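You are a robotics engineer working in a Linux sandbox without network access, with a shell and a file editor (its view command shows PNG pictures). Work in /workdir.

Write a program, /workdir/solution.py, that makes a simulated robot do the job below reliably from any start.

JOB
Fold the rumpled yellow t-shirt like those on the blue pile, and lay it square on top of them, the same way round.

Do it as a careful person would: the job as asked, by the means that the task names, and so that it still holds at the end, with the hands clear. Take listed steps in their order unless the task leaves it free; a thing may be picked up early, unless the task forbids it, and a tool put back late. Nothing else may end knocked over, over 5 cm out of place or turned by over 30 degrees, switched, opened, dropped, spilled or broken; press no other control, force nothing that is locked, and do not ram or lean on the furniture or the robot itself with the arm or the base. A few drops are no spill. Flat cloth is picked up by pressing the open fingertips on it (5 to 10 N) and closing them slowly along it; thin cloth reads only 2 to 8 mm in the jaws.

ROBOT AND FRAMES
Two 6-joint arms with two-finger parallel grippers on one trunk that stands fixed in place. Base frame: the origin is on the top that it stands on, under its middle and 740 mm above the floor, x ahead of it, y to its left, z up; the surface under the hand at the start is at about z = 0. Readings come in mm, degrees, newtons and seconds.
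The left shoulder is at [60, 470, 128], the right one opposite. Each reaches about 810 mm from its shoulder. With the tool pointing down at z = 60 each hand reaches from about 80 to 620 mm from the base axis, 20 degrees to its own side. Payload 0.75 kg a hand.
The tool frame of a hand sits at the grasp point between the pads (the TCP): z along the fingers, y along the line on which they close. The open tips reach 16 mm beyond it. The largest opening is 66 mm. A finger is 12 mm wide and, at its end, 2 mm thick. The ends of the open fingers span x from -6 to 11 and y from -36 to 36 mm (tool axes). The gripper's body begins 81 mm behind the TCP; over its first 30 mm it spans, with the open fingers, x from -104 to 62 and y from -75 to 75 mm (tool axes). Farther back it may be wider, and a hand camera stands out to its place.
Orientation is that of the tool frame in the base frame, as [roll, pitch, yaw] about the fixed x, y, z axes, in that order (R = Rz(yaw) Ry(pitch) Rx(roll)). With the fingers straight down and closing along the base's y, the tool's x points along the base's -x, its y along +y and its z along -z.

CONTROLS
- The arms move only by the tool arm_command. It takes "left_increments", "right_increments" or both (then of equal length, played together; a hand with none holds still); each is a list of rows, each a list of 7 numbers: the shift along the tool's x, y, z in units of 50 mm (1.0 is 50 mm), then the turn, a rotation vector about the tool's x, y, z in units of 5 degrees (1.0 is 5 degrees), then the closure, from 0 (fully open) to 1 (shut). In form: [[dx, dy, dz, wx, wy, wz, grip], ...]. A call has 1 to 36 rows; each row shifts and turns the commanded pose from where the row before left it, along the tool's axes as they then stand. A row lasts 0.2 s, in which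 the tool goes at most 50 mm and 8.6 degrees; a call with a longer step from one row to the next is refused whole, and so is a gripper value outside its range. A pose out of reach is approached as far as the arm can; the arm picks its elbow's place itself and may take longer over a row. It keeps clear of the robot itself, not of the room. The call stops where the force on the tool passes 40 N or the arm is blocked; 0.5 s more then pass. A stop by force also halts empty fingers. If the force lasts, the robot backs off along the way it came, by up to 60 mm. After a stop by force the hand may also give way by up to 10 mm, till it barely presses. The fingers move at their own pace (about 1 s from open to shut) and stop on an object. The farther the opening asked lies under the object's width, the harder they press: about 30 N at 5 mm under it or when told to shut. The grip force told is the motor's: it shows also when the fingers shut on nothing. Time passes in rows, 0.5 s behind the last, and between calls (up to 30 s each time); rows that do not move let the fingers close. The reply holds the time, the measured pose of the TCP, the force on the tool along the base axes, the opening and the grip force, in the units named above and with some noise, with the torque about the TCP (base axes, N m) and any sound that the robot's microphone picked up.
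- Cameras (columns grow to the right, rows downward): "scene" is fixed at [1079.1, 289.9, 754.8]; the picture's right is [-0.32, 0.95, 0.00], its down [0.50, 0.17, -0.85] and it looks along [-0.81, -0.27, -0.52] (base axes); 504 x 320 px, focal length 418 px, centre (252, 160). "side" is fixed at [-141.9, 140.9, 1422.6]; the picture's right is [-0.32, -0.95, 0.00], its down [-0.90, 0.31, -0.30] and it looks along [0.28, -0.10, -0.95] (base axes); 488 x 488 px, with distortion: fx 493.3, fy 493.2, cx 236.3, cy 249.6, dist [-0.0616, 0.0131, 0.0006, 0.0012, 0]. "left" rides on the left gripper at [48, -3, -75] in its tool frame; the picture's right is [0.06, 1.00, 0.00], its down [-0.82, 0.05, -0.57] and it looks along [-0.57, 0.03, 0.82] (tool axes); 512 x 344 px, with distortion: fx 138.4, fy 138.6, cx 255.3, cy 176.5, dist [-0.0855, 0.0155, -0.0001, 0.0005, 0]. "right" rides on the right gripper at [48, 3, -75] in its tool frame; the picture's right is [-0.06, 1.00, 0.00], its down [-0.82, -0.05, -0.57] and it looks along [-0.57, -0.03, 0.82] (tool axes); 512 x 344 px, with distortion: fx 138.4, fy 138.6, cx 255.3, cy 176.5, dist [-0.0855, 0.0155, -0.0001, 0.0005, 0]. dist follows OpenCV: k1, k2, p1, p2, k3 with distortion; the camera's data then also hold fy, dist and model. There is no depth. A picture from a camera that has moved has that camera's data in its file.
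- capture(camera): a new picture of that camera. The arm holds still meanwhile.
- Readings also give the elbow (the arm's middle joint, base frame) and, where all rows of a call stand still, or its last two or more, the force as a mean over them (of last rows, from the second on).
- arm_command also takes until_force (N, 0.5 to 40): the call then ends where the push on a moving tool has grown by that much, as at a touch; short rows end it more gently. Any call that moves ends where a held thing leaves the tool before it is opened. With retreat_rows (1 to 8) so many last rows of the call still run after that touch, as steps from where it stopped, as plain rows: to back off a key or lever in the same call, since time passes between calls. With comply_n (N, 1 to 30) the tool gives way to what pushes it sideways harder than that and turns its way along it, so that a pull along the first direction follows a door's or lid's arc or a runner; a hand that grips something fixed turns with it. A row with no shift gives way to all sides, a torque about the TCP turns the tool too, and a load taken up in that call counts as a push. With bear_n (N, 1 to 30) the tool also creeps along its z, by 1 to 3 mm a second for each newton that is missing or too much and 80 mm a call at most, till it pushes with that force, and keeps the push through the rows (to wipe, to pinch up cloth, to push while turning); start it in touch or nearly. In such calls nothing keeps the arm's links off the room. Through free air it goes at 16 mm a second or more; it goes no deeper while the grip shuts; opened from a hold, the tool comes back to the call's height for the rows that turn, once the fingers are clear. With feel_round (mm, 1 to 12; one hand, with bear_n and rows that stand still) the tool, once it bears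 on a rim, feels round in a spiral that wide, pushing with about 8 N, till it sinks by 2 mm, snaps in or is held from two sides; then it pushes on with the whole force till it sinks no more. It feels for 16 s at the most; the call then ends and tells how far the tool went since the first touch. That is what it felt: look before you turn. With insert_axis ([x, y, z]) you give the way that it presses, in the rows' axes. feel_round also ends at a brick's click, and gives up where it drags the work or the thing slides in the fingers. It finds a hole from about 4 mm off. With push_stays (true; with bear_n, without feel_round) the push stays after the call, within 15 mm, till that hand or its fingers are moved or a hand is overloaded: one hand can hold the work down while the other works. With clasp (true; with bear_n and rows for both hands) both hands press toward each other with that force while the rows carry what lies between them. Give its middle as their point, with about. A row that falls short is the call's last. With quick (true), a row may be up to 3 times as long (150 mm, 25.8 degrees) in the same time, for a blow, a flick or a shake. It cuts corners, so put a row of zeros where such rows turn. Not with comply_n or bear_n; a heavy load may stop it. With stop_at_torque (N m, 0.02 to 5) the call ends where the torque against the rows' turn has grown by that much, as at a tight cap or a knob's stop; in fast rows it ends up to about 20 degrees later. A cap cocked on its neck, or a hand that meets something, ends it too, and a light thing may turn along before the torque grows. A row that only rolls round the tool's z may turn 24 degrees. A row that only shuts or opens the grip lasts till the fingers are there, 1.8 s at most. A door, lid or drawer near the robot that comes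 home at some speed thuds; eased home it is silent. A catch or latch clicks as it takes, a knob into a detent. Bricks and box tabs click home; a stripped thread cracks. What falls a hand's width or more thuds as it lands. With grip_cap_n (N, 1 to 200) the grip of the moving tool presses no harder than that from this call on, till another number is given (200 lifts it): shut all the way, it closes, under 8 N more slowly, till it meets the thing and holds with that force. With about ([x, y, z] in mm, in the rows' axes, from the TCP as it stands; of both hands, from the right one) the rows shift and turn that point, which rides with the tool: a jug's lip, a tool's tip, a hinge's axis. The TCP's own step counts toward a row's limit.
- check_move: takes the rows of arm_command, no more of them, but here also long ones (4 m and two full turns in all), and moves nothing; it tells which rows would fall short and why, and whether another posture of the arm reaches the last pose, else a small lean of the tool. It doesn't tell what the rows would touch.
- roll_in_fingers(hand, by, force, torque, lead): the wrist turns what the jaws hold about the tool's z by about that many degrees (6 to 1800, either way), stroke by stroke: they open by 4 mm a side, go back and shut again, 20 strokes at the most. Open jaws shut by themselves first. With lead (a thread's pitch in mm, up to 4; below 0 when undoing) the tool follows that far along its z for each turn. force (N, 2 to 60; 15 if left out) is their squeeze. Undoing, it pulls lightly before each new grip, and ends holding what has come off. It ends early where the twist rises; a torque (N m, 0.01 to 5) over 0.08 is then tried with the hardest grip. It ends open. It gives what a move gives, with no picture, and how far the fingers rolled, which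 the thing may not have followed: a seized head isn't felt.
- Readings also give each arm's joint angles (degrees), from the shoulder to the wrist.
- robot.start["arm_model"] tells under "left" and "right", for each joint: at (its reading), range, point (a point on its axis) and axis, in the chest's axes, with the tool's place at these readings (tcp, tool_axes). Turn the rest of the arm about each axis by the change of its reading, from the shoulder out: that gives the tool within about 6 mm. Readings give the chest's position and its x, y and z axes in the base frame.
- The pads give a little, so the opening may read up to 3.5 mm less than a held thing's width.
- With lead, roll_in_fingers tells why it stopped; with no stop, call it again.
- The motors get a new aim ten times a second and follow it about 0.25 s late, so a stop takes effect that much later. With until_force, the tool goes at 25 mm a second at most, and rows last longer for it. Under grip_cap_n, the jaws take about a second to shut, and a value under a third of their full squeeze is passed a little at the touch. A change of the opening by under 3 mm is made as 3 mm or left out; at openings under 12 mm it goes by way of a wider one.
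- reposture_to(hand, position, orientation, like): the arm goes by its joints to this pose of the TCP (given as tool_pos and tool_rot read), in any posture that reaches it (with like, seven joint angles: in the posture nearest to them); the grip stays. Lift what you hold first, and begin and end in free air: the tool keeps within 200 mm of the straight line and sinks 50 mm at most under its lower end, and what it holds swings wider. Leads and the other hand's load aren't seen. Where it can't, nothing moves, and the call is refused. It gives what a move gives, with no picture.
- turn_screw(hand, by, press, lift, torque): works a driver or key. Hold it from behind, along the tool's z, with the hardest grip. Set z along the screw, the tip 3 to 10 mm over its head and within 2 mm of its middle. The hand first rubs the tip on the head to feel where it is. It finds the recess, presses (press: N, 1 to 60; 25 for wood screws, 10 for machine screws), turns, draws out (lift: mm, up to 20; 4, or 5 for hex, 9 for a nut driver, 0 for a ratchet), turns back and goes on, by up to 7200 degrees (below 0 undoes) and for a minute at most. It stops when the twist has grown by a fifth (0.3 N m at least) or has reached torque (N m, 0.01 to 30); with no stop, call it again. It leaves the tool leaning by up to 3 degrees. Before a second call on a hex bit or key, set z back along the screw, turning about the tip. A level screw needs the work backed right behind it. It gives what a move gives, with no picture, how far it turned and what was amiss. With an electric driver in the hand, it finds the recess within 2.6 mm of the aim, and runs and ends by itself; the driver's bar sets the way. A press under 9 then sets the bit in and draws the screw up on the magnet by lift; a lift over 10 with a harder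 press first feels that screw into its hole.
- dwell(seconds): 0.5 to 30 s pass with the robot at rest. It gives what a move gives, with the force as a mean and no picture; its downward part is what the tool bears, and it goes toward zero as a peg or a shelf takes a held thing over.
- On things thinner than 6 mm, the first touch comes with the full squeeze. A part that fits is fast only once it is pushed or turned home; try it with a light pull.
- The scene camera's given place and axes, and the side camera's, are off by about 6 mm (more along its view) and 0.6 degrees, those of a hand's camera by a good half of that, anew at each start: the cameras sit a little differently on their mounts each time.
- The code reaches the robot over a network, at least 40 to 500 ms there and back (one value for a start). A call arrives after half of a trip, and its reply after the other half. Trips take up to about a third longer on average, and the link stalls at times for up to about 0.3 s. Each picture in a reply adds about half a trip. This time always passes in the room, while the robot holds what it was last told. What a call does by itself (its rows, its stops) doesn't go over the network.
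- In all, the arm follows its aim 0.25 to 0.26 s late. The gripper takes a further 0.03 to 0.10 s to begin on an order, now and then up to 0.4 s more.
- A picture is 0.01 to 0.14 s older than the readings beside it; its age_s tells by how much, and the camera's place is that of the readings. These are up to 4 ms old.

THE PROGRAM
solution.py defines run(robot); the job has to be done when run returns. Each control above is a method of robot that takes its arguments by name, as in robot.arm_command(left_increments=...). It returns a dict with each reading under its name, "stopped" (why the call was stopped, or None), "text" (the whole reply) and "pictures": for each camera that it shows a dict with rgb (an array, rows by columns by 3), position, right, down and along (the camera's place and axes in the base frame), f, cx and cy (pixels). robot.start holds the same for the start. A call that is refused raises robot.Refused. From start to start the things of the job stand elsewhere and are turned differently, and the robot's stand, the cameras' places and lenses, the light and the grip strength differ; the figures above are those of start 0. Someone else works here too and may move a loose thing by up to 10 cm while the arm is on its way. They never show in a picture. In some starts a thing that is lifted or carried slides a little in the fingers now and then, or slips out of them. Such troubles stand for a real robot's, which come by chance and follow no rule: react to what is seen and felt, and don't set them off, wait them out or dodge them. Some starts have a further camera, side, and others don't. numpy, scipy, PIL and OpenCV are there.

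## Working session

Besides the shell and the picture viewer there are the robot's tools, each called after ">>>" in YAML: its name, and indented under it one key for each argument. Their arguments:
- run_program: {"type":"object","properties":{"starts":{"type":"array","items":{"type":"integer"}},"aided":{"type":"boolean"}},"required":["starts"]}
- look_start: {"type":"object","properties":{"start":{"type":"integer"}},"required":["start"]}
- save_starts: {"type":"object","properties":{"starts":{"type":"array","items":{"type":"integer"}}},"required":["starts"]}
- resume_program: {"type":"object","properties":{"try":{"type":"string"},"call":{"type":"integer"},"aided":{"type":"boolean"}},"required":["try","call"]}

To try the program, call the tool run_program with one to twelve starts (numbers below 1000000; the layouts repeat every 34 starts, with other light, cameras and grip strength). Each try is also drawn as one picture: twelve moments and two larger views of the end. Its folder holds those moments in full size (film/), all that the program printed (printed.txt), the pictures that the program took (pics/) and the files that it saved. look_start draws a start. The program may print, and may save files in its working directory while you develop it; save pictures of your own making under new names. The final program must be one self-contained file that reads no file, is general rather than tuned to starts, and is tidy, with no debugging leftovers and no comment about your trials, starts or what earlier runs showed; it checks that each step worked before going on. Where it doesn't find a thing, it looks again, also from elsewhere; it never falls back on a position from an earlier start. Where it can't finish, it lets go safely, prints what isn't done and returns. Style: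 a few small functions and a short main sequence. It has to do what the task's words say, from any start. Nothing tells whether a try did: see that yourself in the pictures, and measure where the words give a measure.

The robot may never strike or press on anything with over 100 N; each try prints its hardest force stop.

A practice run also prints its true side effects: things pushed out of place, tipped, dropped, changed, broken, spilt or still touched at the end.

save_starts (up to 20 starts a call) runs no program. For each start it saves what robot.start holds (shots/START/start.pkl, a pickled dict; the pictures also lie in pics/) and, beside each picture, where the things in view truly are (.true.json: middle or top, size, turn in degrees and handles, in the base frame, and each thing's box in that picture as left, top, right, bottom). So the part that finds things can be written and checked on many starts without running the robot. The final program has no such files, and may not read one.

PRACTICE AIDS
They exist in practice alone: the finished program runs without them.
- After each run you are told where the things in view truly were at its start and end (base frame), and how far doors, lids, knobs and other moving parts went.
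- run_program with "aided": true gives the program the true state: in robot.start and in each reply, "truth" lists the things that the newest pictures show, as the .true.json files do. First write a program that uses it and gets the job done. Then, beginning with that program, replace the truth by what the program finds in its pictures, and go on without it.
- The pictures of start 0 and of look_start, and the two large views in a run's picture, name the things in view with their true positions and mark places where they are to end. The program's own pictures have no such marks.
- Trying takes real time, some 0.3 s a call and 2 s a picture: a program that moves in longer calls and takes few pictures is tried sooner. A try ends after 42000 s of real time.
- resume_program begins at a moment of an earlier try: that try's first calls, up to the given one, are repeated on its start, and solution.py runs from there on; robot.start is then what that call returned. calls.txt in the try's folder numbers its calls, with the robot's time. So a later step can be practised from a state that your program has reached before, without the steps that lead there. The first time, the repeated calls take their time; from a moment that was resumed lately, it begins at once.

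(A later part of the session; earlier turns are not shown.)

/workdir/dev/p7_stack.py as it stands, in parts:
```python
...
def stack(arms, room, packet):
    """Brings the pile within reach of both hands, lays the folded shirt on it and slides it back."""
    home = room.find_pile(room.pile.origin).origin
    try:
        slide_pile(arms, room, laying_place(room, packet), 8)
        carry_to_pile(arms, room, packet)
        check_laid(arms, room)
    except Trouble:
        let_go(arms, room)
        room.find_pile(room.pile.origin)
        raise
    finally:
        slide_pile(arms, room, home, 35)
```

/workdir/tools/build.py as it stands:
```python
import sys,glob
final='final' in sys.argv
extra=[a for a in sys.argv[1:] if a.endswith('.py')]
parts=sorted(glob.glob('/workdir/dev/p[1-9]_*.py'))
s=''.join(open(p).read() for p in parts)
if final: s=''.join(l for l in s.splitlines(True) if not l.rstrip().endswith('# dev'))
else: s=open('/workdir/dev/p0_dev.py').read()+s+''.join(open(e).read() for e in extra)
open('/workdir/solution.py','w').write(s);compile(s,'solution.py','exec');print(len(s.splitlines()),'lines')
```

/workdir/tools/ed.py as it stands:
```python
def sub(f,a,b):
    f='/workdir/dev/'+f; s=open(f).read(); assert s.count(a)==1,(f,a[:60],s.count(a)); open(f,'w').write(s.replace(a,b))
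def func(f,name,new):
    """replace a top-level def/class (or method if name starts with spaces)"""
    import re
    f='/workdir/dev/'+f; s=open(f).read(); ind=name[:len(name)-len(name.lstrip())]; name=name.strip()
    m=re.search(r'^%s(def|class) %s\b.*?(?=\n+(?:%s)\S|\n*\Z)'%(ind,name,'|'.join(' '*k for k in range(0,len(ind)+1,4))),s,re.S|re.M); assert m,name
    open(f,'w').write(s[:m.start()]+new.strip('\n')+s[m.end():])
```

```bash
cd /workdir && cat dev/p5_spread.py dev/p6_fold.py; cat tools/sum.sh; cat tools/laid.py
```

```text
HEM_GRIP, CUFF_GRIP = np.array([18.0, 149.0]), np.array([292.0, 220.0])
CREASE = np.array([(24.0, 79.0), (384.0, 97.0)])
HALF_WIDTH = np.array([(30.0, 79.0), (350.0, 87.0)])
FOLDED_ONCE = np.vstack([HALF_SHIRT, [(423, -51), (406, -90), (0, -72)]])
STRIP_GRIP, HEM_GOAL, SPINE = 66.0, 342.0, 200.0
REACH = 610.0


def pick_up(arms, room, shirt):
    """Takes a fold of the shirt near its middle, from a heap without pressing it flat; gives the hand that has it."""
    heaped = shirt.sum() * CELL ** 2 < 55000
    for z, press in [(29, {})] * int(heaped) + [(4, {"bear_n": 7}), (4, {"bear_n": 9})]:
        view = look_at(arms, GRID[shirt].mean(0), 300, 20)
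        if heaped:
            shirt = blob(view.yellow & (view.sharpness > 0) & grown(shirt, 130))
        if not (shirt & view.yellow).any():
            raise Trouble("the shirt is no longer where it was seen")
        inside = GRID[depth(shirt) > min(40, depth(shirt).max() - 3)]
        point = inside[np.linalg.norm(inside - GRID[shirt].mean(0), axis=1).argmin()]
        hand = room.hem_hand if radius(room.hem_hand, point) < 620 else room.sleeve_hand
        z += PILE_TOP * (np.abs(room.pile.local(point)) < PILE[0] + 30).all()
        pose = grip_pose(hand, point, azimuth(hand, point) + 90, z)
        arms.move({**PARK, hand: backed(hand, pose, 110)})
        close_on(arms, {hand: pose}, OPENING, **press)
        if arms.gap(hand) > 1.5:
            return hand
        release(arms, [hand], OPENING)
    raise Trouble("the shirt could not be picked up")


def take_lowest(arms, room, holder, taker, length):
    """Hangs the shirt from one hand, trails it on the table and pinches its end."""
    for _ in range(3):
        lane = room.plan(90 * SIDE[holder] + np.arange(-45, 46, 15), CORNERS * [185, 85] + [135, 0],
                         lambda f: strain(holder, f(0, 0), 560) + strain(holder, f(length, 0), 540) + strain(taker, f(40, 0), 500) + strain(taker, f(160, 0), 600))
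        yaw, stop = azimuth(holder, lane.origin), lane(length, 0)
        drive(arms, {holder: arms.shifted(holder, dz=120)}, {holder: at(lane.origin, length + 90, yaw), OTHER[holder]: PARK[OTHER[holder]]})
        drive(arms, {holder: at(lane(30, 0), length, yaw)}, {holder: at(stop, length / 3, (yaw + azimuth(holder, stop)) / 2)})
        if taker == holder:
            set_down(arms, holder)
        end = lane(80, 0)
        for height in (300, 170):
            arms.move({taker: view_pose(taker, end, height)})
            view = look(arms, taker, 3)
            tail = blob(view.yellow & (view.sharpness > 0) & grown(room.table, 50))
            if not tail.any():
                raise Trouble("the shirt's end was not seen")
            end = extreme(tail, lane.angle + 180)
        if radius(taker, end) < REACH:
            return pinch_tip(arms, tail, taker, end)
        length = max(length + REACH - 50 - radius(taker, end), 200)
    raise Trouble("the shirt's end stayed out of reach")


def set_down(arms, hand):
    arms.move({hand: arms.shifted(hand, dz=min(0, 90 - arms.way[hand][2]))})
    release(arms, [hand], OPENING)


def span(arms):
    return np.linalg.norm(arms.way["left"][:3] - arms.way["right"][:3])


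def lay(arms, line, width, rise, fall, lower=0.0):
    """Hangs the shirt from both hands, draws it back to a line by way of points (distance, height) and lets go.

    The left hand holds a point that much lower on the hanging shirt than the right.
    """
    turn = wrap(line.angle + 90 - heading(arms.way["left"] - arms.way["right"]))
    facing = {h: line.angle - 90 * SIDE[h] for h in HANDS}
    yaws = {h: facing[h] + np.clip(wrap(arms.way[h][3] + turn - facing[h]), -20, 20) for h in HANDS}
    drops = {h: max(lower * SIDE[h], 0) for h in HANDS}

    def poses(out, z):
        ahead, down = direction(np.interp(z, (25, 250), (0, 90)))
        while True:
            step = {h: at(line(out + ahead * drops[h], SIDE[h] * width / 2), z - down * drops[h], yaws[h]) for h in HANDS}
            if out <= 0 or all(np.linalg.norm(step[h][:3] - SHOULDER[h]) < 745 for h in HANDS):
                return {h: leaning(step[h], line.angle, 25 * ahead) for h in HANDS}
            out -= 10

    drive(arms, {h: arms.shifted(h, dz=max(0, 110 - arms.way[h][2])) for h in HANDS}, *(poses(*p) for p in rise))
    drive(arms, *(poses(*p) for p in fall), poses(0, 25), speed=240)
    release(arms, HANDS)


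def open_up(arms, room, shirt, cuff):
    """Gets a sleeve into one hand and the hem corner opposite into the other, and lays the shirt out from them."""
    hem, sleeve = room.hem_hand, room.sleeve_hand
    if cuff is None:
        take_lowest(arms, room, pick_up(arms, room, shirt), sleeve, 400)
        if arms.way[hem][6] == 0:
            set_down(arms, hem)
    else:
        arms.move({hem: PARK[hem]})
        pinch_tip(arms, shirt, sleeve, cuff)
    take_lowest(arms, room, sleeve, hem, 490)
    log("span", span(arms))  # dev
    width = min(span(arms) + 10, 470)
    corner, free = (0, SIDE[hem] * width / 2), (320, SIDE[hem] * (width / 2 - 110))
    line = room.plan(np.arange(-35, 36, 5), [corner, free, (200, -SIDE[hem] * 90), (0, -corner[1])],
                     lambda f: strain(hem, f(corner), 560) + strain(sleeve, f(free), 590) + strain(sleeve, f(0, -corner[1]), 560))
    lay(arms, line, width, [(190, 400), (380, 400)], [(400, 310), (130, 130)])


def folding_effort(frame, far):
    """How hard it is for the arms to fold a shirt that lies in this frame."""
    lines = [(HEM_GRIP, CUFF_GRIP), (HEM_GRIP * [1, -1], (340, -180)), CREASE * [1, -1]]
    sides = sum(np.minimum(*strains((*(frame(np.multiply(p, [1, far])) for p in line), 600))) for line in lines)
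    hem = np.minimum(*strains(*((frame(u, STRIP_GRIP), frame(u, -STRIP_GRIP), limit) for u, limit in ((18, 630), (HEM_GOAL, 700)))))
    return sides + hem + np.minimum(*strains((frame(SPINE, STRIP_GRIP), frame(SPINE, -STRIP_GRIP), 570)))


def folding_place(room):
    """Where to lay the shirt flat: with the collar away from the pile, so that the folded shirt is not in its way."""
    return room.plan(90 * SIDE[room.sleeve_hand] + np.arange(-20, 21, 5), SHIRT, lambda f: folding_effort(f, room.far))


def lay_side(arms, room, place, shirt, corners):
    """Lifts the shirt by the hem corner and sleeve of one side and draws it flat toward the robot."""
    pinch_edge(arms, shirt, corners)
    width, lower = min(span(arms) + 8, 330) * direction(9)
    line = Frame(place(175, -180 * room.far), place.angle + 90 * room.far)
    lay(arms, line, width, [(260, 500)], [(510, 480), (410, 280), (270, 105)], room.far * lower)


def far_side(shirt):
    """The hem corner and upper sleeve edge of the farthest side that shows its armpit, a notch with a long and a short leg."""
    points, sides = outline(shirt), []
    hull = np.sort(ConvexHull(points).vertices)
    for first, last in zip(hull, np.roll(hull, -1)):
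        bay = np.roll(points, -first, 0)[:(last - first) % len(points) + 1]
        along, across = np.abs(Frame(bay[0], heading(bay[-1] - bay[0])).local(bay).T)
        if across.max() > 28 and along[-1] > 130:
            end, cuff = (bay[0], bay[-1]) if along[across.argmax()] > along[-1] / 2 else (bay[-1], bay[0])
            armpit = Frame(bay[across.argmax()], heading(bay[across.argmax()] - end))
            side = np.sign(armpit.local(cuff)[1])
            hem = extreme(shirt, armpit.angle + 135 * side, armpit(-230, 0), 90)
            sleeve = extreme(shirt, armpit.angle + 65 * side, armpit(60, 80 * side), 90)
            outward = side * armpit.axes[1, 0]
            if 235 < np.linalg.norm(hem - sleeve) < 385 and outward > -0.2 and min(hem[0], sleeve[0]) > 60:
                sides.append((outward, hem, extreme(shirt, armpit.angle, sleeve, 55)))
    return max(sides, key=lambda s: s[0])[1:] if sides else ()


def fit_shirt(shirt, place, far):
    """The frame (at the hem, heading to the collar) in which the shirt's middle and far side look most as if flat."""
    shape, points = FOLDED_ONCE * [1, far], GRID[shirt]

    def laid(angle):
        local = Frame((0, 0), angle).local(points)
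        frame = Frame(Frame((0, 0), angle)(local[:, 0].mean() - 220, far * (np.percentile(far * local[:, 1], 85) - 140)), angle)
        model = painted(frame(shape))
        counts = painted(frame(np.array([(-60, -60), (480, -60), (480, 310), (-60, 310)]) * [1, far]))
        shift, clash = least_clash(np.where(model, 1, -1) * counts, np.where(shirt, 1, -1), 80)
        return 1 - clash / model.sum(), angle, Frame(frame.origin + shift, angle)

    rough = max(laid(place.angle + turn) for turn in range(-30, 31, 6))[1]
    likeness, _, frame = max(laid(rough + turn) for turn in range(-4, 5))
    return frame, likeness


def side_corners(shirt, frame, side):
    """A side's hem corner and sleeve tip, and how far they lie from where a flat shirt has them."""
    places = frame(0, 157 * side), frame(330, 255 * side)
    corners = [extreme(shirt, frame.angle + side * turn, place, 110) for turn, place in zip((135, 70), places)]
    return corners, sum(np.linalg.norm(c - p) for c, p in zip(corners, places))


def edge(mask, frame, u, side):
    """How far to one side the mask reaches at u."""
    points = frame.local(GRID[mask])
    across = side * points[np.abs(points[:, 0] - u) < 8, 1]
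    if not len(across):
        raise Trouble("the shirt does not lie as expected")
    return np.percentile(across, 98)


def turn_over(arms, room, place, shirt, frame, crease):
    """Lifts the shirt by the crease of its far side and draws it back: it lands turned over, that side folded in."""
    hands, across = (room.hem_hand, room.sleeve_hand), Frame(frame.origin, frame.angle + 90)
    ends = [-end * (edge(shirt, across, room.far * v, end) - inset) for end, v, inset in zip((1, -1), crease, (21, 13))]
    points = frame(np.c_[np.clip(ends, CREASE[:, 0] - 25, CREASE[:, 0] + 25), room.far * crease])
    pinch(arms, shirt, {h: at(p, 0, frame.angle + 90 * (room.far - SIDE[h])) for h, p in zip(hands, points)}, 42, 2.8)
    line = Frame(place(205, -65 * room.far), place.angle + 87 * room.far)
    lay(arms, line, span(arms) + 4, [(250, 400)], [(450, 370), (360, 200), (220, 75)])


def fold_near_side(arms, room, place, crease):
    """Turns the spread shirt over till it lies smooth and face down with one side folded; gives its mask, and its frame if so.

    The crease (its distance from the middle at hem and shoulder) is corrected by how each fold comes out.
    """
    face_up = True
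    for turns in range(7):
        shirt, printed = room.find_shirt()
        frame, likeness = fit_shirt(shirt, place, room.far)
        face_up, off = printed or not face_up, side_corners(shirt, frame, room.far)[1]
        log("state", round(likeness, 3), "up" if face_up else "down", round(off), turns, frame.origin.round(), wrap(frame.angle))  # dev
        show_shirt("state", list(frame(CREASE * [1, room.far])), frame(FOLDED_ONCE * [1, room.far]), "%.2f %s %d n%d" % (likeness, "up" if face_up else "down", off, turns))  # dev
        if likeness < 0.89 or off > 85:
            break
        if turns and likeness > 0.94 and off < 45:
            short = np.array([v - edge(shirt, frame, u, -room.far) for u, v in HALF_WIDTH])
            log("crease", crease.round(), (HALF_WIDTH[:, 1] - short).round())  # dev
            if not face_up and (np.abs(short) < np.array([17, 11]) + turns).all():
                return shirt, frame
            crease[:] = CREASE[:, 1] + np.clip(crease + 0.7 * short - CREASE[:, 1], -18, 18)
        if turns < 6:
            turn_over(arms, room, place, shirt, frame, crease)
    return shirt, None


def spread_out(arms, room):
    """Works on the shirt till it lies face down at the folding place, flat but for its folded near side."""
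    place, shirt = folding_place(room), room.find_shirt()[0]
    crease, lays, cuff = CREASE[:, 1].copy(), 0, None
    if RESUMED:  # dev
        return shirt, fit_shirt(shirt, place, room.far)[0]  # dev
    while arms.reading["t"] < TIME_LIMIT:
        side = zip((room.hem_hand, room.sleeve_hand), far_side(shirt) if shirt.sum() * CELL ** 2 > 55000 else ())
        corners = {h: c for h, c in side if radius(h, c) < REACH + 20}
        log("state", "side", "", len(corners), round(shirt.sum() * CELL ** 2 / 1000))  # dev
        show_shirt("state", list(corners.values()))  # dev
        if len(corners) == 2 and (corners["left"] - corners["right"])[1] > 0 and lays < 3:
            lay_side(arms, room, place, shirt, corners)
            shirt, frame = fold_near_side(arms, room, place, crease)
            if frame:
                return shirt, frame
            lays += 1
        else:
            cuff = corners.get(room.sleeve_hand) if cuff is None else None
            open_up(arms, room, shirt, cuff)
            shirt, lays = room.find_shirt()[0], 0
    raise Trouble("the shirt could not be laid flat in time")


def fold_side(arms, room, shirt, frame):
    """Folds the far side in, by its hem corner and the tip of its sleeve, and strokes their edges down."""
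    hands, far = (room.hem_hand, room.sleeve_hand), room.far
    tip = frame.local(side_corners(shirt, frame, far)[0][1])[0]
    grips = [(u, edge(shirt, frame, u, far) - 7) for u in (20, np.clip(tip, 310, 350) - 12)]
    creases = [v + np.clip(v - edge(shirt, frame, u, -far), -7, 7) for u, v in HALF_WIDTH]
    pinch(arms, shirt, {h: grip_pose(h, frame(u, far * v), frame.angle + 90) for h, (u, v) in zip(hands, grips)}, 36)
    travels = {h: frame(stretch, -2 * far * (v - gathered - crease)) - frame.origin
               for h, (_, v), crease, stretch, gathered in zip(hands, grips, creases, (-4, 14), (16, 7))}
    start = dict(arms.way)

    def over(share, rise, beyond=0, gap=0):
        return {h: at(start[h][:2] + share * travel + beyond * unit(travel), max(20, rise * np.linalg.norm(travel)), start[h][3], gap=gap)
                for h, travel in travels.items()}

    drive(arms, *(over(*p) for p in ((0.1, 0.2), (0.27, 0.35), (0.5, 0.43), (0.73, 0.35), (0.9, 0.2), (1, 0))), speed=200)
    arms.move(over(1, 0, gap=24), over(1, 0, 40, 24), speed=100)
    release(arms, HANDS, 24)


def fold_hem(arms, room, angle):
    """Folds the strip in two, carrying the hem by its corners to the shoulders; gives where it then lies."""
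    strip = room.find_shirt(6)[0]
    middle, size = box(strip, angle)
    show_shirt("strip", [], middle(CORNERS * size / 2), "%d x %d" % tuple(size))  # dev
    log("strip", size.round(), middle.origin.round(), middle.angle)  # dev
    if not (370 < size[0] < 450 and 150 < size[1] < 225):
        raise Trouble("the sides did not stay folded")
    frame = Frame(middle(-size[0] / 2, 0), middle.angle)
    corners = [frame(12, s * (edge(strip, frame, 24, s) - 7)) for s in (1, -1)]
    centre = (edge(strip, frame, HEM_GOAL, 1) - edge(strip, frame, HEM_GOAL, -1)) / 2
    goals = [frame(HEM_GOAL, centre + s * np.linalg.norm(corners[0] - corners[1]) / 2) for s in (1, -1)]
    hands = share_out((*corners, 640), (*goals, 710))
    toward = {h: frame.angle - 90 * s for h, s in zip(hands, (1, -1))}
    pinch(arms, strip, {h: leaning(grip_pose(h, c, frame.angle + 90), toward[h], 6) for h, c in zip(hands, corners)}, 40, 1.8)
    start, travels = dict(arms.way), dict(zip(hands, np.subtract(goals, corners)))
    drive(arms, *({h: leaning(at(start[h][:2] + share * travels[h], z, start[h][3]), toward[h], 10) for h in HANDS}
                  for share, z in ((0.07, 55), (0.27, 112), (0.5, 125), (0.73, 110), (0.92, 70), (1, 42))), speed=200)
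    release(arms, HANDS, 36)
    return Frame(frame(size[0] - 112, 0), frame.angle)
for d in runs/$1_start*; do echo "== ${d#*start}: $(awk '/ t=/{for(i=1;i<=NF;i++) if($i ~ /^t=/) t=int(substr($i,3))} /span|state |TROUBLE|strip |packet |straddled|laid |stopped|out of reach|closed.*: 0.0/ && !/saved/{s=$0; sub(/^\[ *[0-9]+\] /,"",s); if(s ~ /stopped/) s="STOP " substr(s,index(s,"stopped")+8,70); else if (s ~ /out of reach/) s="REACH"; else if (s ~ /^span/) s=substr(s,1,8); else if (s ~ /^state/) {split(s,a," "); s=a[2] a[3] " " a[4] "/" a[5]} else s=substr(s,1,60); printf "%s@%d; ", s, t}' $d/log.txt)"; done
import sys,glob,re,numpy as np
for d in sorted(glob.glob(f'/workdir/runs/{sys.argv[1]}_start*')):
    for l in open(d+'/log.txt'):
        if ' laid [' in l and '{' in l:
            T=eval(l[l.index('{'):]); 
            if not T: print(d.split('start')[1], l[8:l.index('{')]); continue
            s,p=T['shirt'],T['pile']; a=np.radians(p['yaw']+90)
            A=np.array([[np.cos(a),np.sin(a)],[-np.sin(a),np.cos(a)]]); f=lambda q:np.r_[A@(np.array(q[:2])-p['centre'][:2]),q[2]].round().astype(int).tolist()
            print(d.split('start')[1].rjust(4), l[8:l.index('{')], 'centre',f(s['centre']),'neck',f(s['neck']),'top',s['top_z'],'\n      corners',sorted(f(c) for c in s['corners']),'hem',[f(c) for c in s['own_corners'][:2]])
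```

```bash
cd /workdir && python - <<'E'
import sys; sys.path.insert(0,'tools')
from ed import *
sub('dev/p7_stack.py',"    except Trouble:\n        let_go","    except (Trouble, arms.robot.Refused):\n        let_go")
E
rm -rf dev_044; cp -r dev dev_044; python tools/build.py
```

```text
1137 lines
Traceback (most recent call last):
  File "<stdin>", line 3, in <module>
  File "/workdir/tools/ed.py", line 2, in sub
    f='/workdir/dev/'+f; s=open(f).read(); assert s.count(a)==1,(f,a[:60],s.count(a)); open(f,'w').write(s.replace(a,b))
                           ~~~~^^^
FileNotFoundError: [Errno 2] No such file or directory: '/workdir/dev/dev/p7_stack.py'
```

>>> run_program:
  starts: [0,1,13,2,4,8,17,7,3,12,196,55]
  aided: true

```text
start 0: the program ran to its end; ended at 319 s after 175 calls; force stops 0; side effects: sale tee on the floor; picture: runs/044_start0/film.png
truly, at the start (base frame, mm): yellow t-shirt middle [85.0, -151.0, 28.0], its own corners (two of the hem, then the upper outer ends) [[40.0, -199.0, 2.0], [131.0, -213.0, 2.0], [169.0, -199.0, 1.0], [-8.0, -152.0, 1.0]], the middle of its top edge [149.0, -72.0, 2.0], 20% lying open; folded blue t-shirt middle [414.0, -370.0, 31.0], turned -44.0 degrees; folded blue t-shirt middle [420.0, -377.0, 10.0], turned -46.0 degrees
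truly, at the end (base frame, mm): yellow t-shirt middle [293.0, 418.0, -721.0], its own corners (two of the hem, then the upper outer ends) [[338.0, 321.0, -739.0], [257.0, 412.0, -738.0], [285.0, 584.0, -730.0], [239.0, 483.0, -726.0]], the middle of its top edge [278.0, 417.0, -674.0], 26% lying open; folded blue t-shirt middle [425.0, -355.0, 31.0], turned -40.0 degrees; folded blue t-shirt middle [426.0, -349.0, 10.0], turned -41.0 degrees
Not done: the shirt's end was not seen.

start 1: the program ran to its end; ended at 338 s after 172 calls; force stops 0; side effects: sale pile was pushed out of place; picture: runs/044_start1/film.png
truly, at the start (base frame, mm): yellow t-shirt middle [166.0, -180.0, 28.0], its own corners (two of the hem, then the upper outer ends) [[127.0, -233.0, 2.0], [219.0, -236.0, 2.0], [255.0, -217.0, 1.0], [73.0, -192.0, 1.0]], the middle of its top edge [220.0, -93.0, 2.0], 20% lying open; folded blue t-shirt middle [485.0, -441.0, 31.0], turned -44.0 degrees; folded blue t-shirt middle [491.0, -448.0, 10.0], turned -46.0 degrees
truly, at the end (base frame, mm): yellow t-shirt middle [148.0, 89.0, 8.0], its own corners (two of the hem, then the upper outer ends) [[85.0, -166.0, 8.0], [279.0, 69.0, 20.0], [38.0, 259.0, 4.0], [337.0, -9.0, 9.0]], the middle of its top edge [226.0, 228.0, 3.0], 58% lying open; folded blue t-shirt middle [492.0, -381.0, 31.0], turned -30.0 degrees; folded blue t-shirt middle [488.0, -377.0, 10.0], turned -29.0 degrees
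Not done: the shirt could not be laid flat in time.

start 13: the program ran to its end; ended at 316 s after 152 calls; force stops 0; side effects: none; picture: runs/044_start13/film.png
truly, at the start (base frame, mm): yellow t-shirt middle [167.0, -79.0, 28.0], its own corners (two of the hem, then the upper outer ends) [[109.0, -109.0, 2.0], [190.0, -154.0, 2.0], [230.0, -153.0, 1.0], [79.0, -49.0, 1.0]], the middle of its top edge [254.0, -26.0, 2.0], 20% lying open; folded blue t-shirt middle [415.0, -370.0, 31.0], turned -44.0 degrees; folded blue t-shirt middle [420.0, -377.0, 10.0], turned -46.0 degrees
truly, at the end (base frame, mm): yellow t-shirt middle [174.0, 57.0, 8.0], its own corners (two of the hem, then the upper outer ends) [[241.0, 115.0, 2.0], [40.0, 276.0, 11.0], [366.0, 182.0, 8.0], [72.0, -173.0, 1.0]], the middle of its top edge [294.0, -70.0, 2.0], 67% lying open; folded blue t-shirt middle [415.0, -370.0, 31.0], turned -44.0 degrees; folded blue t-shirt middle [420.0, -377.0, 10.0], turned -46.0 degrees
Not done: the shirt could not be laid flat in time.

start 2: the program ran to its end; ended at 369 s after 172 calls; force stops 0; side effects: none; picture: runs/044_start2/film.png
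truly, at the start (base frame, mm): yellow t-shirt middle [143.0, -123.0, 28.0], its own corners (two of the hem, then the upper outer ends) [[81.0, -143.0, 2.0], [153.0, -200.0, 2.0], [194.0, -205.0, 1.0], [60.0, -79.0, 1.0]], the middle of its top edge [237.0, -84.0, 2.0], 20% lying open; folded blue t-shirt middle [485.0, -441.0, 31.0], turned -44.0 degrees; folded blue t-shirt middle [491.0, -448.0, 10.0], turned -46.0 degrees
truly, at the end (base frame, mm): yellow t-shirt middle [129.0, 90.0, 15.0], its own corners (two of the hem, then the upper outer ends) [[99.0, -97.0, 2.0], [82.0, -142.0, 11.0], [296.0, 128.0, 7.0], [81.0, 180.0, 1.0]], the middle of its top edge [74.0, 254.0, 5.0], 41% lying open; folded blue t-shirt middle [494.0, -436.0, 31.0], turned -36.0 degrees; folded blue t-shirt middle [495.0, -430.0, 10.0], turned -36.0 degrees
Not done: the shirt could not be laid flat in time.

start 4: the program ran to its end; ended at 280 s after 144 calls; force stops 1, the hardest at 40 N; side effects: none; picture: runs/044_start4/film.png
truly, at the start (base frame, mm): yellow t-shirt middle [273.0, 103.0, 28.0], its own corners (two of the hem, then the upper outer ends) [[313.0, 51.0, 2.0], [343.0, 137.0, 2.0], [335.0, 178.0, 1.0], [259.0, 11.0, 1.0]], the middle of its top edge [206.0, 180.0, 2.0], 20% lying open; folded blue t-shirt middle [512.0, 414.0, 31.0], turned 46.0 degrees; folded blue t-shirt middle [518.0, 420.0, 10.0], turned 44.0 degrees
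truly, at the end (base frame, mm): yellow t-shirt middle [514.0, 411.0, 55.0], its own corners (two of the hem, then the upper outer ends) [[424.0, 475.0, 49.0], [493.0, 521.0, 48.0], [448.0, 407.0, 59.0], [530.0, 471.0, 67.0]], the middle of its top edge [429.0, 486.0, 49.0], 26% lying open; sale sign middle [332.0, 658.0, 71.0], turned 45.0 degrees; folded blue t-shirt middle [516.0, 428.0, 31.0], turned 38.0 degrees; folded blue t-shirt middle [507.0, 422.0, 10.0], turned 32.0 degrees
The shirt is folded and lies on the pile.

start 8: the program ran to its end; ended at 287 s after 136 calls; force stops 0; side effects: none; picture: runs/044_start8/film.png
truly, at the start (base frame, mm): yellow t-shirt middle [236.0, 33.0, 28.0], its own corners (two of the hem, then the upper outer ends) [[262.0, -27.0, 2.0], [311.0, 50.0, 2.0], [313.0, 91.0, 1.0], [200.0, -53.0, 1.0]], the middle of its top edge [188.0, 123.0, 2.0], 20% lying open; folded blue t-shirt middle [512.0, 414.0, 31.0], turned 46.0 degrees; folded blue t-shirt middle [518.0, 420.0, 10.0], turned 44.0 degrees
truly, at the end (base frame, mm): yellow t-shirt middle [516.0, 403.0, 55.0], its own corners (two of the hem, then the upper outer ends) [[404.0, 428.0, 51.0], [489.0, 518.0, 47.0], [455.0, 394.0, 53.0], [525.0, 455.0, 58.0]], the middle of its top edge [412.0, 462.0, 43.0], 28% lying open; sale sign middle [332.0, 658.0, 71.0], turned 45.0 degrees; folded blue t-shirt middle [500.0, 414.0, 31.0], turned 53.0 degrees; folded blue t-shirt middle [496.0, 415.0, 10.0], turned 51.0 degrees
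The shirt is folded and lies on the pile.

start 17: the program ran to its end; ended at 259 s after 124 calls; force stops 0; side effects: none; picture: runs/044_start17/film.png
truly, at the start (base frame, mm): yellow t-shirt middle [202.0, 60.0, 28.0], its own corners (two of the hem, then the upper outer ends) [[222.0, -2.0, 2.0], [278.0, 71.0, 2.0], [284.0, 111.0, 1.0], [158.0, -23.0, 1.0]], the middle of its top edge [162.0, 154.0, 2.0], 20% lying open; folded blue t-shirt middle [441.0, 344.0, 31.0], turned 46.0 degrees; folded blue t-shirt middle [448.0, 349.0, 10.0], turned 44.0 degrees; sale sign middle [262.0, 587.0, 71.0], turned 45.0 degrees
truly, at the end (base frame, mm): yellow t-shirt middle [452.0, 317.0, 57.0], its own corners (two of the hem, then the upper outer ends) [[334.0, 329.0, 43.0], [414.0, 399.0, 47.0], [396.0, 297.0, 57.0], [437.0, 385.0, 66.0]], the middle of its top edge [372.0, 402.0, 43.0], 27% lying open; sale sign middle [262.0, 587.0, 71.0], turned 45.0 degrees; folded blue t-shirt middle [441.0, 326.0, 31.0], turned 46.0 degrees; folded blue t-shirt middle [438.0, 324.0, 10.0], turned 42.0 degrees
The shirt is folded and lies on the pile.

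start 7: the program ran to its end; ended at 298 s after 127 calls; force stops 0; side effects: none; picture: runs/044_start7/film.png
truly, at the start (base frame, mm): yellow t-shirt middle [284.0, 148.0, 28.0], its own corners (two of the hem, then the upper outer ends) [[325.0, 97.0, 2.0], [353.0, 184.0, 2.0], [344.0, 224.0, 1.0], [272.0, 55.0, 1.0]], the middle of its top edge [215.0, 223.0, 2.0], 21% lying open; folded blue t-shirt middle [512.0, 414.0, 31.0], turned 46.0 degrees; folded blue t-shirt middle [518.0, 420.0, 10.0], turned 44.0 degrees; sale sign middle [332.0, 658.0, 71.0], turned 45.0 degrees
truly, at the end (base frame, mm): yellow t-shirt middle [519.0, 375.0, 56.0], its own corners (two of the hem, then the upper outer ends) [[424.0, 414.0, 48.0], [488.0, 494.0, 50.0], [464.0, 372.0, 55.0], [521.0, 429.0, 68.0]], the middle of its top edge [424.0, 433.0, 48.0], 27% lying open; sale sign middle [332.0, 658.0, 71.0], turned 45.0 degrees; folded blue t-shirt middle [509.0, 401.0, 31.0], turned 43.0 degrees; folded blue t-shirt middle [502.0, 396.0, 10.0], turned 45.0 degrees
The shirt is folded and lies on the pile.

start 3: the program ran to its end; ended at 311 s after 129 calls; force stops 0; side effects: none; picture: runs/044_start3/film.png
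truly, at the start (base frame, mm): yellow t-shirt middle [141.0, -199.0, 28.0], its own corners (two of the hem, then the upper outer ends) [[197.0, -234.0, 2.0], [194.0, -142.0, 2.0], [173.0, -107.0, 1.0], [160.0, -290.0, 1.0]], the middle of its top edge [52.0, -151.0, 2.0], 21% lying open; folded blue t-shirt middle [119.0, 205.0, 31.0], turned 91.0 degrees
truly, at the end (base frame, mm): yellow t-shirt middle [128.0, 171.0, 53.0], its own corners (two of the hem, then the upper outer ends) [[60.0, 75.0, 47.0], [20.0, 207.0, 47.0], [70.0, 127.0, 48.0], [58.0, 183.0, 55.0]], the middle of its top edge [19.0, 145.0, 43.0], 29% lying open; folded blue t-shirt middle [120.0, 183.0, 31.0], turned 99.0 degrees; folded blue t-shirt middle [120.0, 188.0, 10.0], turned 94.0 degrees
Not done: the shirt does not lie neatly on the pile.

start 12: the program ran to its end; ended at 324 s after 158 calls; force stops 1, the hardest at 40 N; side effects: none; picture: runs/044_start12/film.png
truly, at the start (base frame, mm): yellow t-shirt middle [222.0, -189.0, 28.0], its own corners (two of the hem, then the upper outer ends) [[282.0, -216.0, 2.0], [266.0, -126.0, 2.0], [240.0, -94.0, 1.0], [254.0, -277.0, 1.0]], the middle of its top edge [127.0, -155.0, 2.0], 20% lying open; folded blue t-shirt middle [219.0, 205.0, 31.0], turned 91.0 degrees; folded blue t-shirt middle [220.0, 213.0, 10.0], turned 89.0 degrees
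truly, at the end (base frame, mm): yellow t-shirt middle [251.0, -206.0, 15.0], its own corners (two of the hem, then the upper outer ends) [[197.0, -216.0, 36.0], [293.0, -237.0, 43.0], [197.0, -222.0, 11.0], [293.0, -257.0, 5.0]], the middle of its top edge [260.0, -332.0, 2.0], 26% lying open; folded blue t-shirt middle [269.0, 199.0, 31.0], turned 93.0 degrees; folded blue t-shirt middle [261.0, 204.0, 10.0], turned 90.0 degrees
Not done: a hand was held up.

start 196: the program ran to its end; ended at 323 s after 156 calls; force stops 0; side effects: none; picture: runs/044_start196/film.png
truly, at the start (base frame, mm): yellow t-shirt middle [134.0, -257.0, 28.0], its own corners (two of the hem, then the upper outer ends) [[199.0, -267.0, 2.0], [160.0, -184.0, 2.0], [127.0, -161.0, 1.0], [188.0, -334.0, 1.0]], the middle of its top edge [33.0, -248.0, 2.0], 20% lying open; folded blue t-shirt middle [119.0, 205.0, 31.0], turned 91.0 degrees; folded blue t-shirt middle [120.0, 213.0, 10.0], turned 89.0 degrees
truly, at the end (base frame, mm): yellow t-shirt middle [295.0, -194.0, 5.0], its own corners (two of the hem, then the upper outer ends) [[168.0, 43.0, 16.0], [238.0, -106.0, 2.0], [231.0, -446.0, 14.0], [505.0, -54.0, 6.0]], the middle of its top edge [440.0, -308.0, 2.0], 83% lying open; folded blue t-shirt middle [119.0, 205.0, 31.0], turned 91.0 degrees; folded blue t-shirt middle [120.0, 213.0, 10.0], turned 89.0 degrees
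Not done: the shirt could not be laid flat in time.

start 55: the program ran to its end; ended at 388 s after 162 calls; force stops 0; side effects: none; picture: runs/044_start55/film.png
truly, at the start (base frame, mm): yellow t-shirt middle [157.0, -238.0, 28.0], its own corners (two of the hem, then the upper outer ends) [[222.0, -250.0, 2.0], [185.0, -166.0, 2.0], [152.0, -142.0, 1.0], [209.0, -316.0, 1.0]], the middle of its top edge [56.0, -228.0, 2.0], 20% lying open; folded blue t-shirt middle [119.0, 205.0, 31.0], turned 91.0 degrees; folded blue t-shirt middle [120.0, 213.0, 10.0], turned 89.0 degrees
truly, at the end (base frame, mm): yellow t-shirt middle [122.0, 193.0, 54.0], its own corners (two of the hem, then the upper outer ends) [[31.0, 138.0, 47.0], [18.0, 255.0, 46.0], [86.0, 140.0, 61.0], [69.0, 227.0, 56.0]], the middle of its top edge [14.0, 171.0, 43.0], 27% lying open; folded blue t-shirt middle [120.0, 200.0, 31.0], turned 97.0 degrees; folded blue t-shirt middle [122.0, 207.0, 10.0], turned 91.0 degrees
The shirt is folded and lies on the pile.
```

```bash
cd /workdir && bash tools/sum.sh 044; python tools/laid.py 044
```

```text
== 0: side0 36/@12; span 362@91; side2 102/@108; 0.968down 25/0@134; 0.979up 22/1@161; 0.967down 21/2@187; strip [425. 171.] [250.  51.] 92.18164134025574@203; REACH@255; REACH@255; TROUBLE the pile could not be slid into place@283; side0 40/@285; closed {'left': 0.0}@294; TROUBLE the shirt's end was not seen@315; 
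== 1: side0 29/@10; span 356@76; side2 60/@89; 0.836up 82/0@115; side2 97/@115; 0.975down 18/0@143; 0.957up 25/1@168; 0.962down 15/2@193; strip [431. 178.] [234.  38.] 91.11601042747498@210; TROUBLE the pile could not be slid into place@269; side0 34/@271; span 425@323; TROUBLE the shirt could not be laid flat in time@336; 
== 12: side0 30/@16; span 332@91; side2 76/@109; 0.835up 71/0@137; side2 115/@137; 0.962down 35/0@169; 0.947up 41/1@202; 0.944down 43/2@232; strip [432. 188.] [ 258. -108.] -96.7098388671875@254; packet [223. 182.] [ 259. -220.] -94.39871215820312@289; STOP in row 3 (left hand): the force on the tool passed its limit at 40 N (@310; straddled {'left': 6.1, 'right': 6.4}@310; REACH@312; REACH@313; REACH@317; REACH@319; REACH@321; REACH@322; TROUBLE a hand was held up@322; REACH@323; 
== 13: side0 29/@9; span 365@73; side2 74/@86; 0.941up 40/0@109; 0.937down 92/1@133; side2 107/@133; 0.918up 58/0@155; 0.925down 93/1@179; side2 109/@179; 0.896up 52/0@206; 0.908down 111/1@231; side0 101/@231; span 416@302; TROUBLE the shirt could not be laid flat in time@314; 
== 17: side0 29/@11; span 436@71; side2 89/@86; 0.952up 22/0@114; 0.974down 25/1@141; strip [428. 174.] [252. -16.] -87.57366418838501@160; packet [207. 178.] [ 232. -142.] -81.86989784240723@199; straddled {'left': 8.6, 'right': 5.1}@219; laid [[4.0, 9.0], [13.0, 1.0]] [ -3. -27.] {'shirt': {'name'@237; 
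== 196: side0 32/@11; span 364@82; side0 86/@99; span 396@172; side2 101/@187; 0.964up 37/0@218; 0.897down 122/1@247; side0 93/@247; span 404@305; TROUBLE the shirt could not be laid flat in time@320; 
== 2: side0 32/@15; span 396@77; side2 103/@91; 0.977down 18/0@121; 0.959up 29/1@151; 0.97down 24/2@180; strip [421. 165.] [256.  35.] 95.05382585525513@200; TROUBLE the pile could not be slid into place@265; side0 34/@268; closed {'left': 0.0}@278; span 350@351; TROUBLE the shirt could not be laid flat in time@366; 
== 3: side0 29/@16; span 323@96; side2 88/@110; 0.972up 23/0@142; 0.955down 18/1@172; strip [430. 174.] [271. -96.] -88.058513879776@199; packet [212. 180.] [ 273. -199.] -82.40535640716553@242; straddled {'left': 7.0, 'right': 7.5}@264; laid [[6.0, 7.0], [33.0, 1.0]] [  7. -12.] {'shirt': {'name'@285; TROUBLE the shirt does not lie neatly on the pile@305; 
== 4: side0 31/@15; span 437@72; side2 109/@92; 0.97up 9/0@118; 0.96down 29/1@144; strip [433. 177.] [245. -43.] -85.36453628540039@163; packet [207. 175.] [ 263. -157.] -82.01067304611206@203; straddled {'left': 7.3, 'right': 8.8}@222; laid [[7.0, 8.0], [22.0, -13.0]] [ 2. 14.] {'shirt': {'name'@240; STOP in row 3 (left hand): the force on the tool passed its limit at 40 N (@255; 
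== 55: side0 30/@14; span 399@80; side1 109/@97; span 376@138; side2 84/@153; 0.9up 53/0@183; 0.964down 27/1@211; 0.955up 22/2@239; 0.96down 21/3@266; strip [432. 165.] [245. -98.] -92.12110137939453@290; packet [209. 167.] [ 238. -214.] -92.48955535888672@328; straddled {'left': 6.4, 'right': 6.7}@347; laid [[12.0, -6.0], [15.0, 7.0]] [ 5. -5.] {'shirt': {'name'@367; 
== 7: side0 30/@15; span 417@83; side2 90/@104; 0.946up 20/0@130; 0.968down 18/1@160; strip [431. 176.] [251. -35.] -87.75425744056702@182; packet [205. 179.] [ 280. -147.] -85.42607879638672@228; straddled {'left': 7.2, 'right': 7.7}@249; laid [[-1.0, 23.0], [24.0, -4.0]] [-7.  7.] {'shirt': {'name@269; 
== 8: side0 35/@17; span 421@76; side2 99/@96; 0.957up 11/0@128; 0.949down 25/1@158; strip [437. 190.] [233. -24.] -83.65980815887451@181; packet [205. 177.] [ 237. -135.] -77.66091251373291@223; straddled {'left': 8.1, 'right': 7.3}@245; laid [[-4.0, 21.0], [15.0, 12.0]] [-14.  -0.] {'shirt': {'na@262; 
  17 laid [[4.0, 9.0], [13.0, 1.0]] [ -3. -27.]  centre [-15, 1, 57] neck [100, -5, 43] top 78.0 
      corners [[-115, 75, 69], [-97, -87, 63], [78, 100, 53], [92, -85, 54]] hem [[77, 75, 43], [68, -32, 47]]
   3 laid [[6.0, 7.0], [33.0, 1.0]] [  7. -12.]  centre [-6, 12, 54] neck [104, 23, 43] top 76.0 
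      corners [[-109, 83, 60], [-98, -78, 59], [82, 121, 50], [102, -87, 50]] hem [[74, 98, 50], [96, -39, 47]]
   4 laid [[7.0, 8.0], [22.0, -13.0]] [ 2. 14.]  centre [-13, 15, 55] neck [98, 36, 50] top 77.0 
      corners [[-111, 95, 70], [-100, -75, 61], [84, -68, 53], [102, 90, 49]] hem [[92, 47, 50], [86, -36, 48]]
  55 laid [[12.0, -6.0], [15.0, 7.0]] [ 5. -5.]  centre [-3, 6, 54] neck [106, 14, 43] top 74.0 
      corners [[-102, -67, 53], [-93, 86, 67], [91, 102, 49], [98, -82, 50]] hem [[95, 49, 47], [92, -69, 46]]
   7 laid [[-1.0, 23.0], [24.0, -4.0]] [-7.  7.]  centre [-25, 13, 56] neck [84, 42, 51] top 82.0 
      corners [[-131, 85, 76], [-97, -83, 68], [72, -77, 43], [83, 96, 42]] hem [[67, 51, 51], [83, -47, 49]]
   8 laid [[-4.0, 21.0], [15.0, 12.0]] [-14.  -0.]  centre [-19, -1, 55] neck [99, 13, 43] top 78.0 
      corners [[-113, -75, 68], [-105, 88, 67], [76, -92, 56], [87, 91, 50]] hem [[86, 46, 51], [70, -78, 47]]
```

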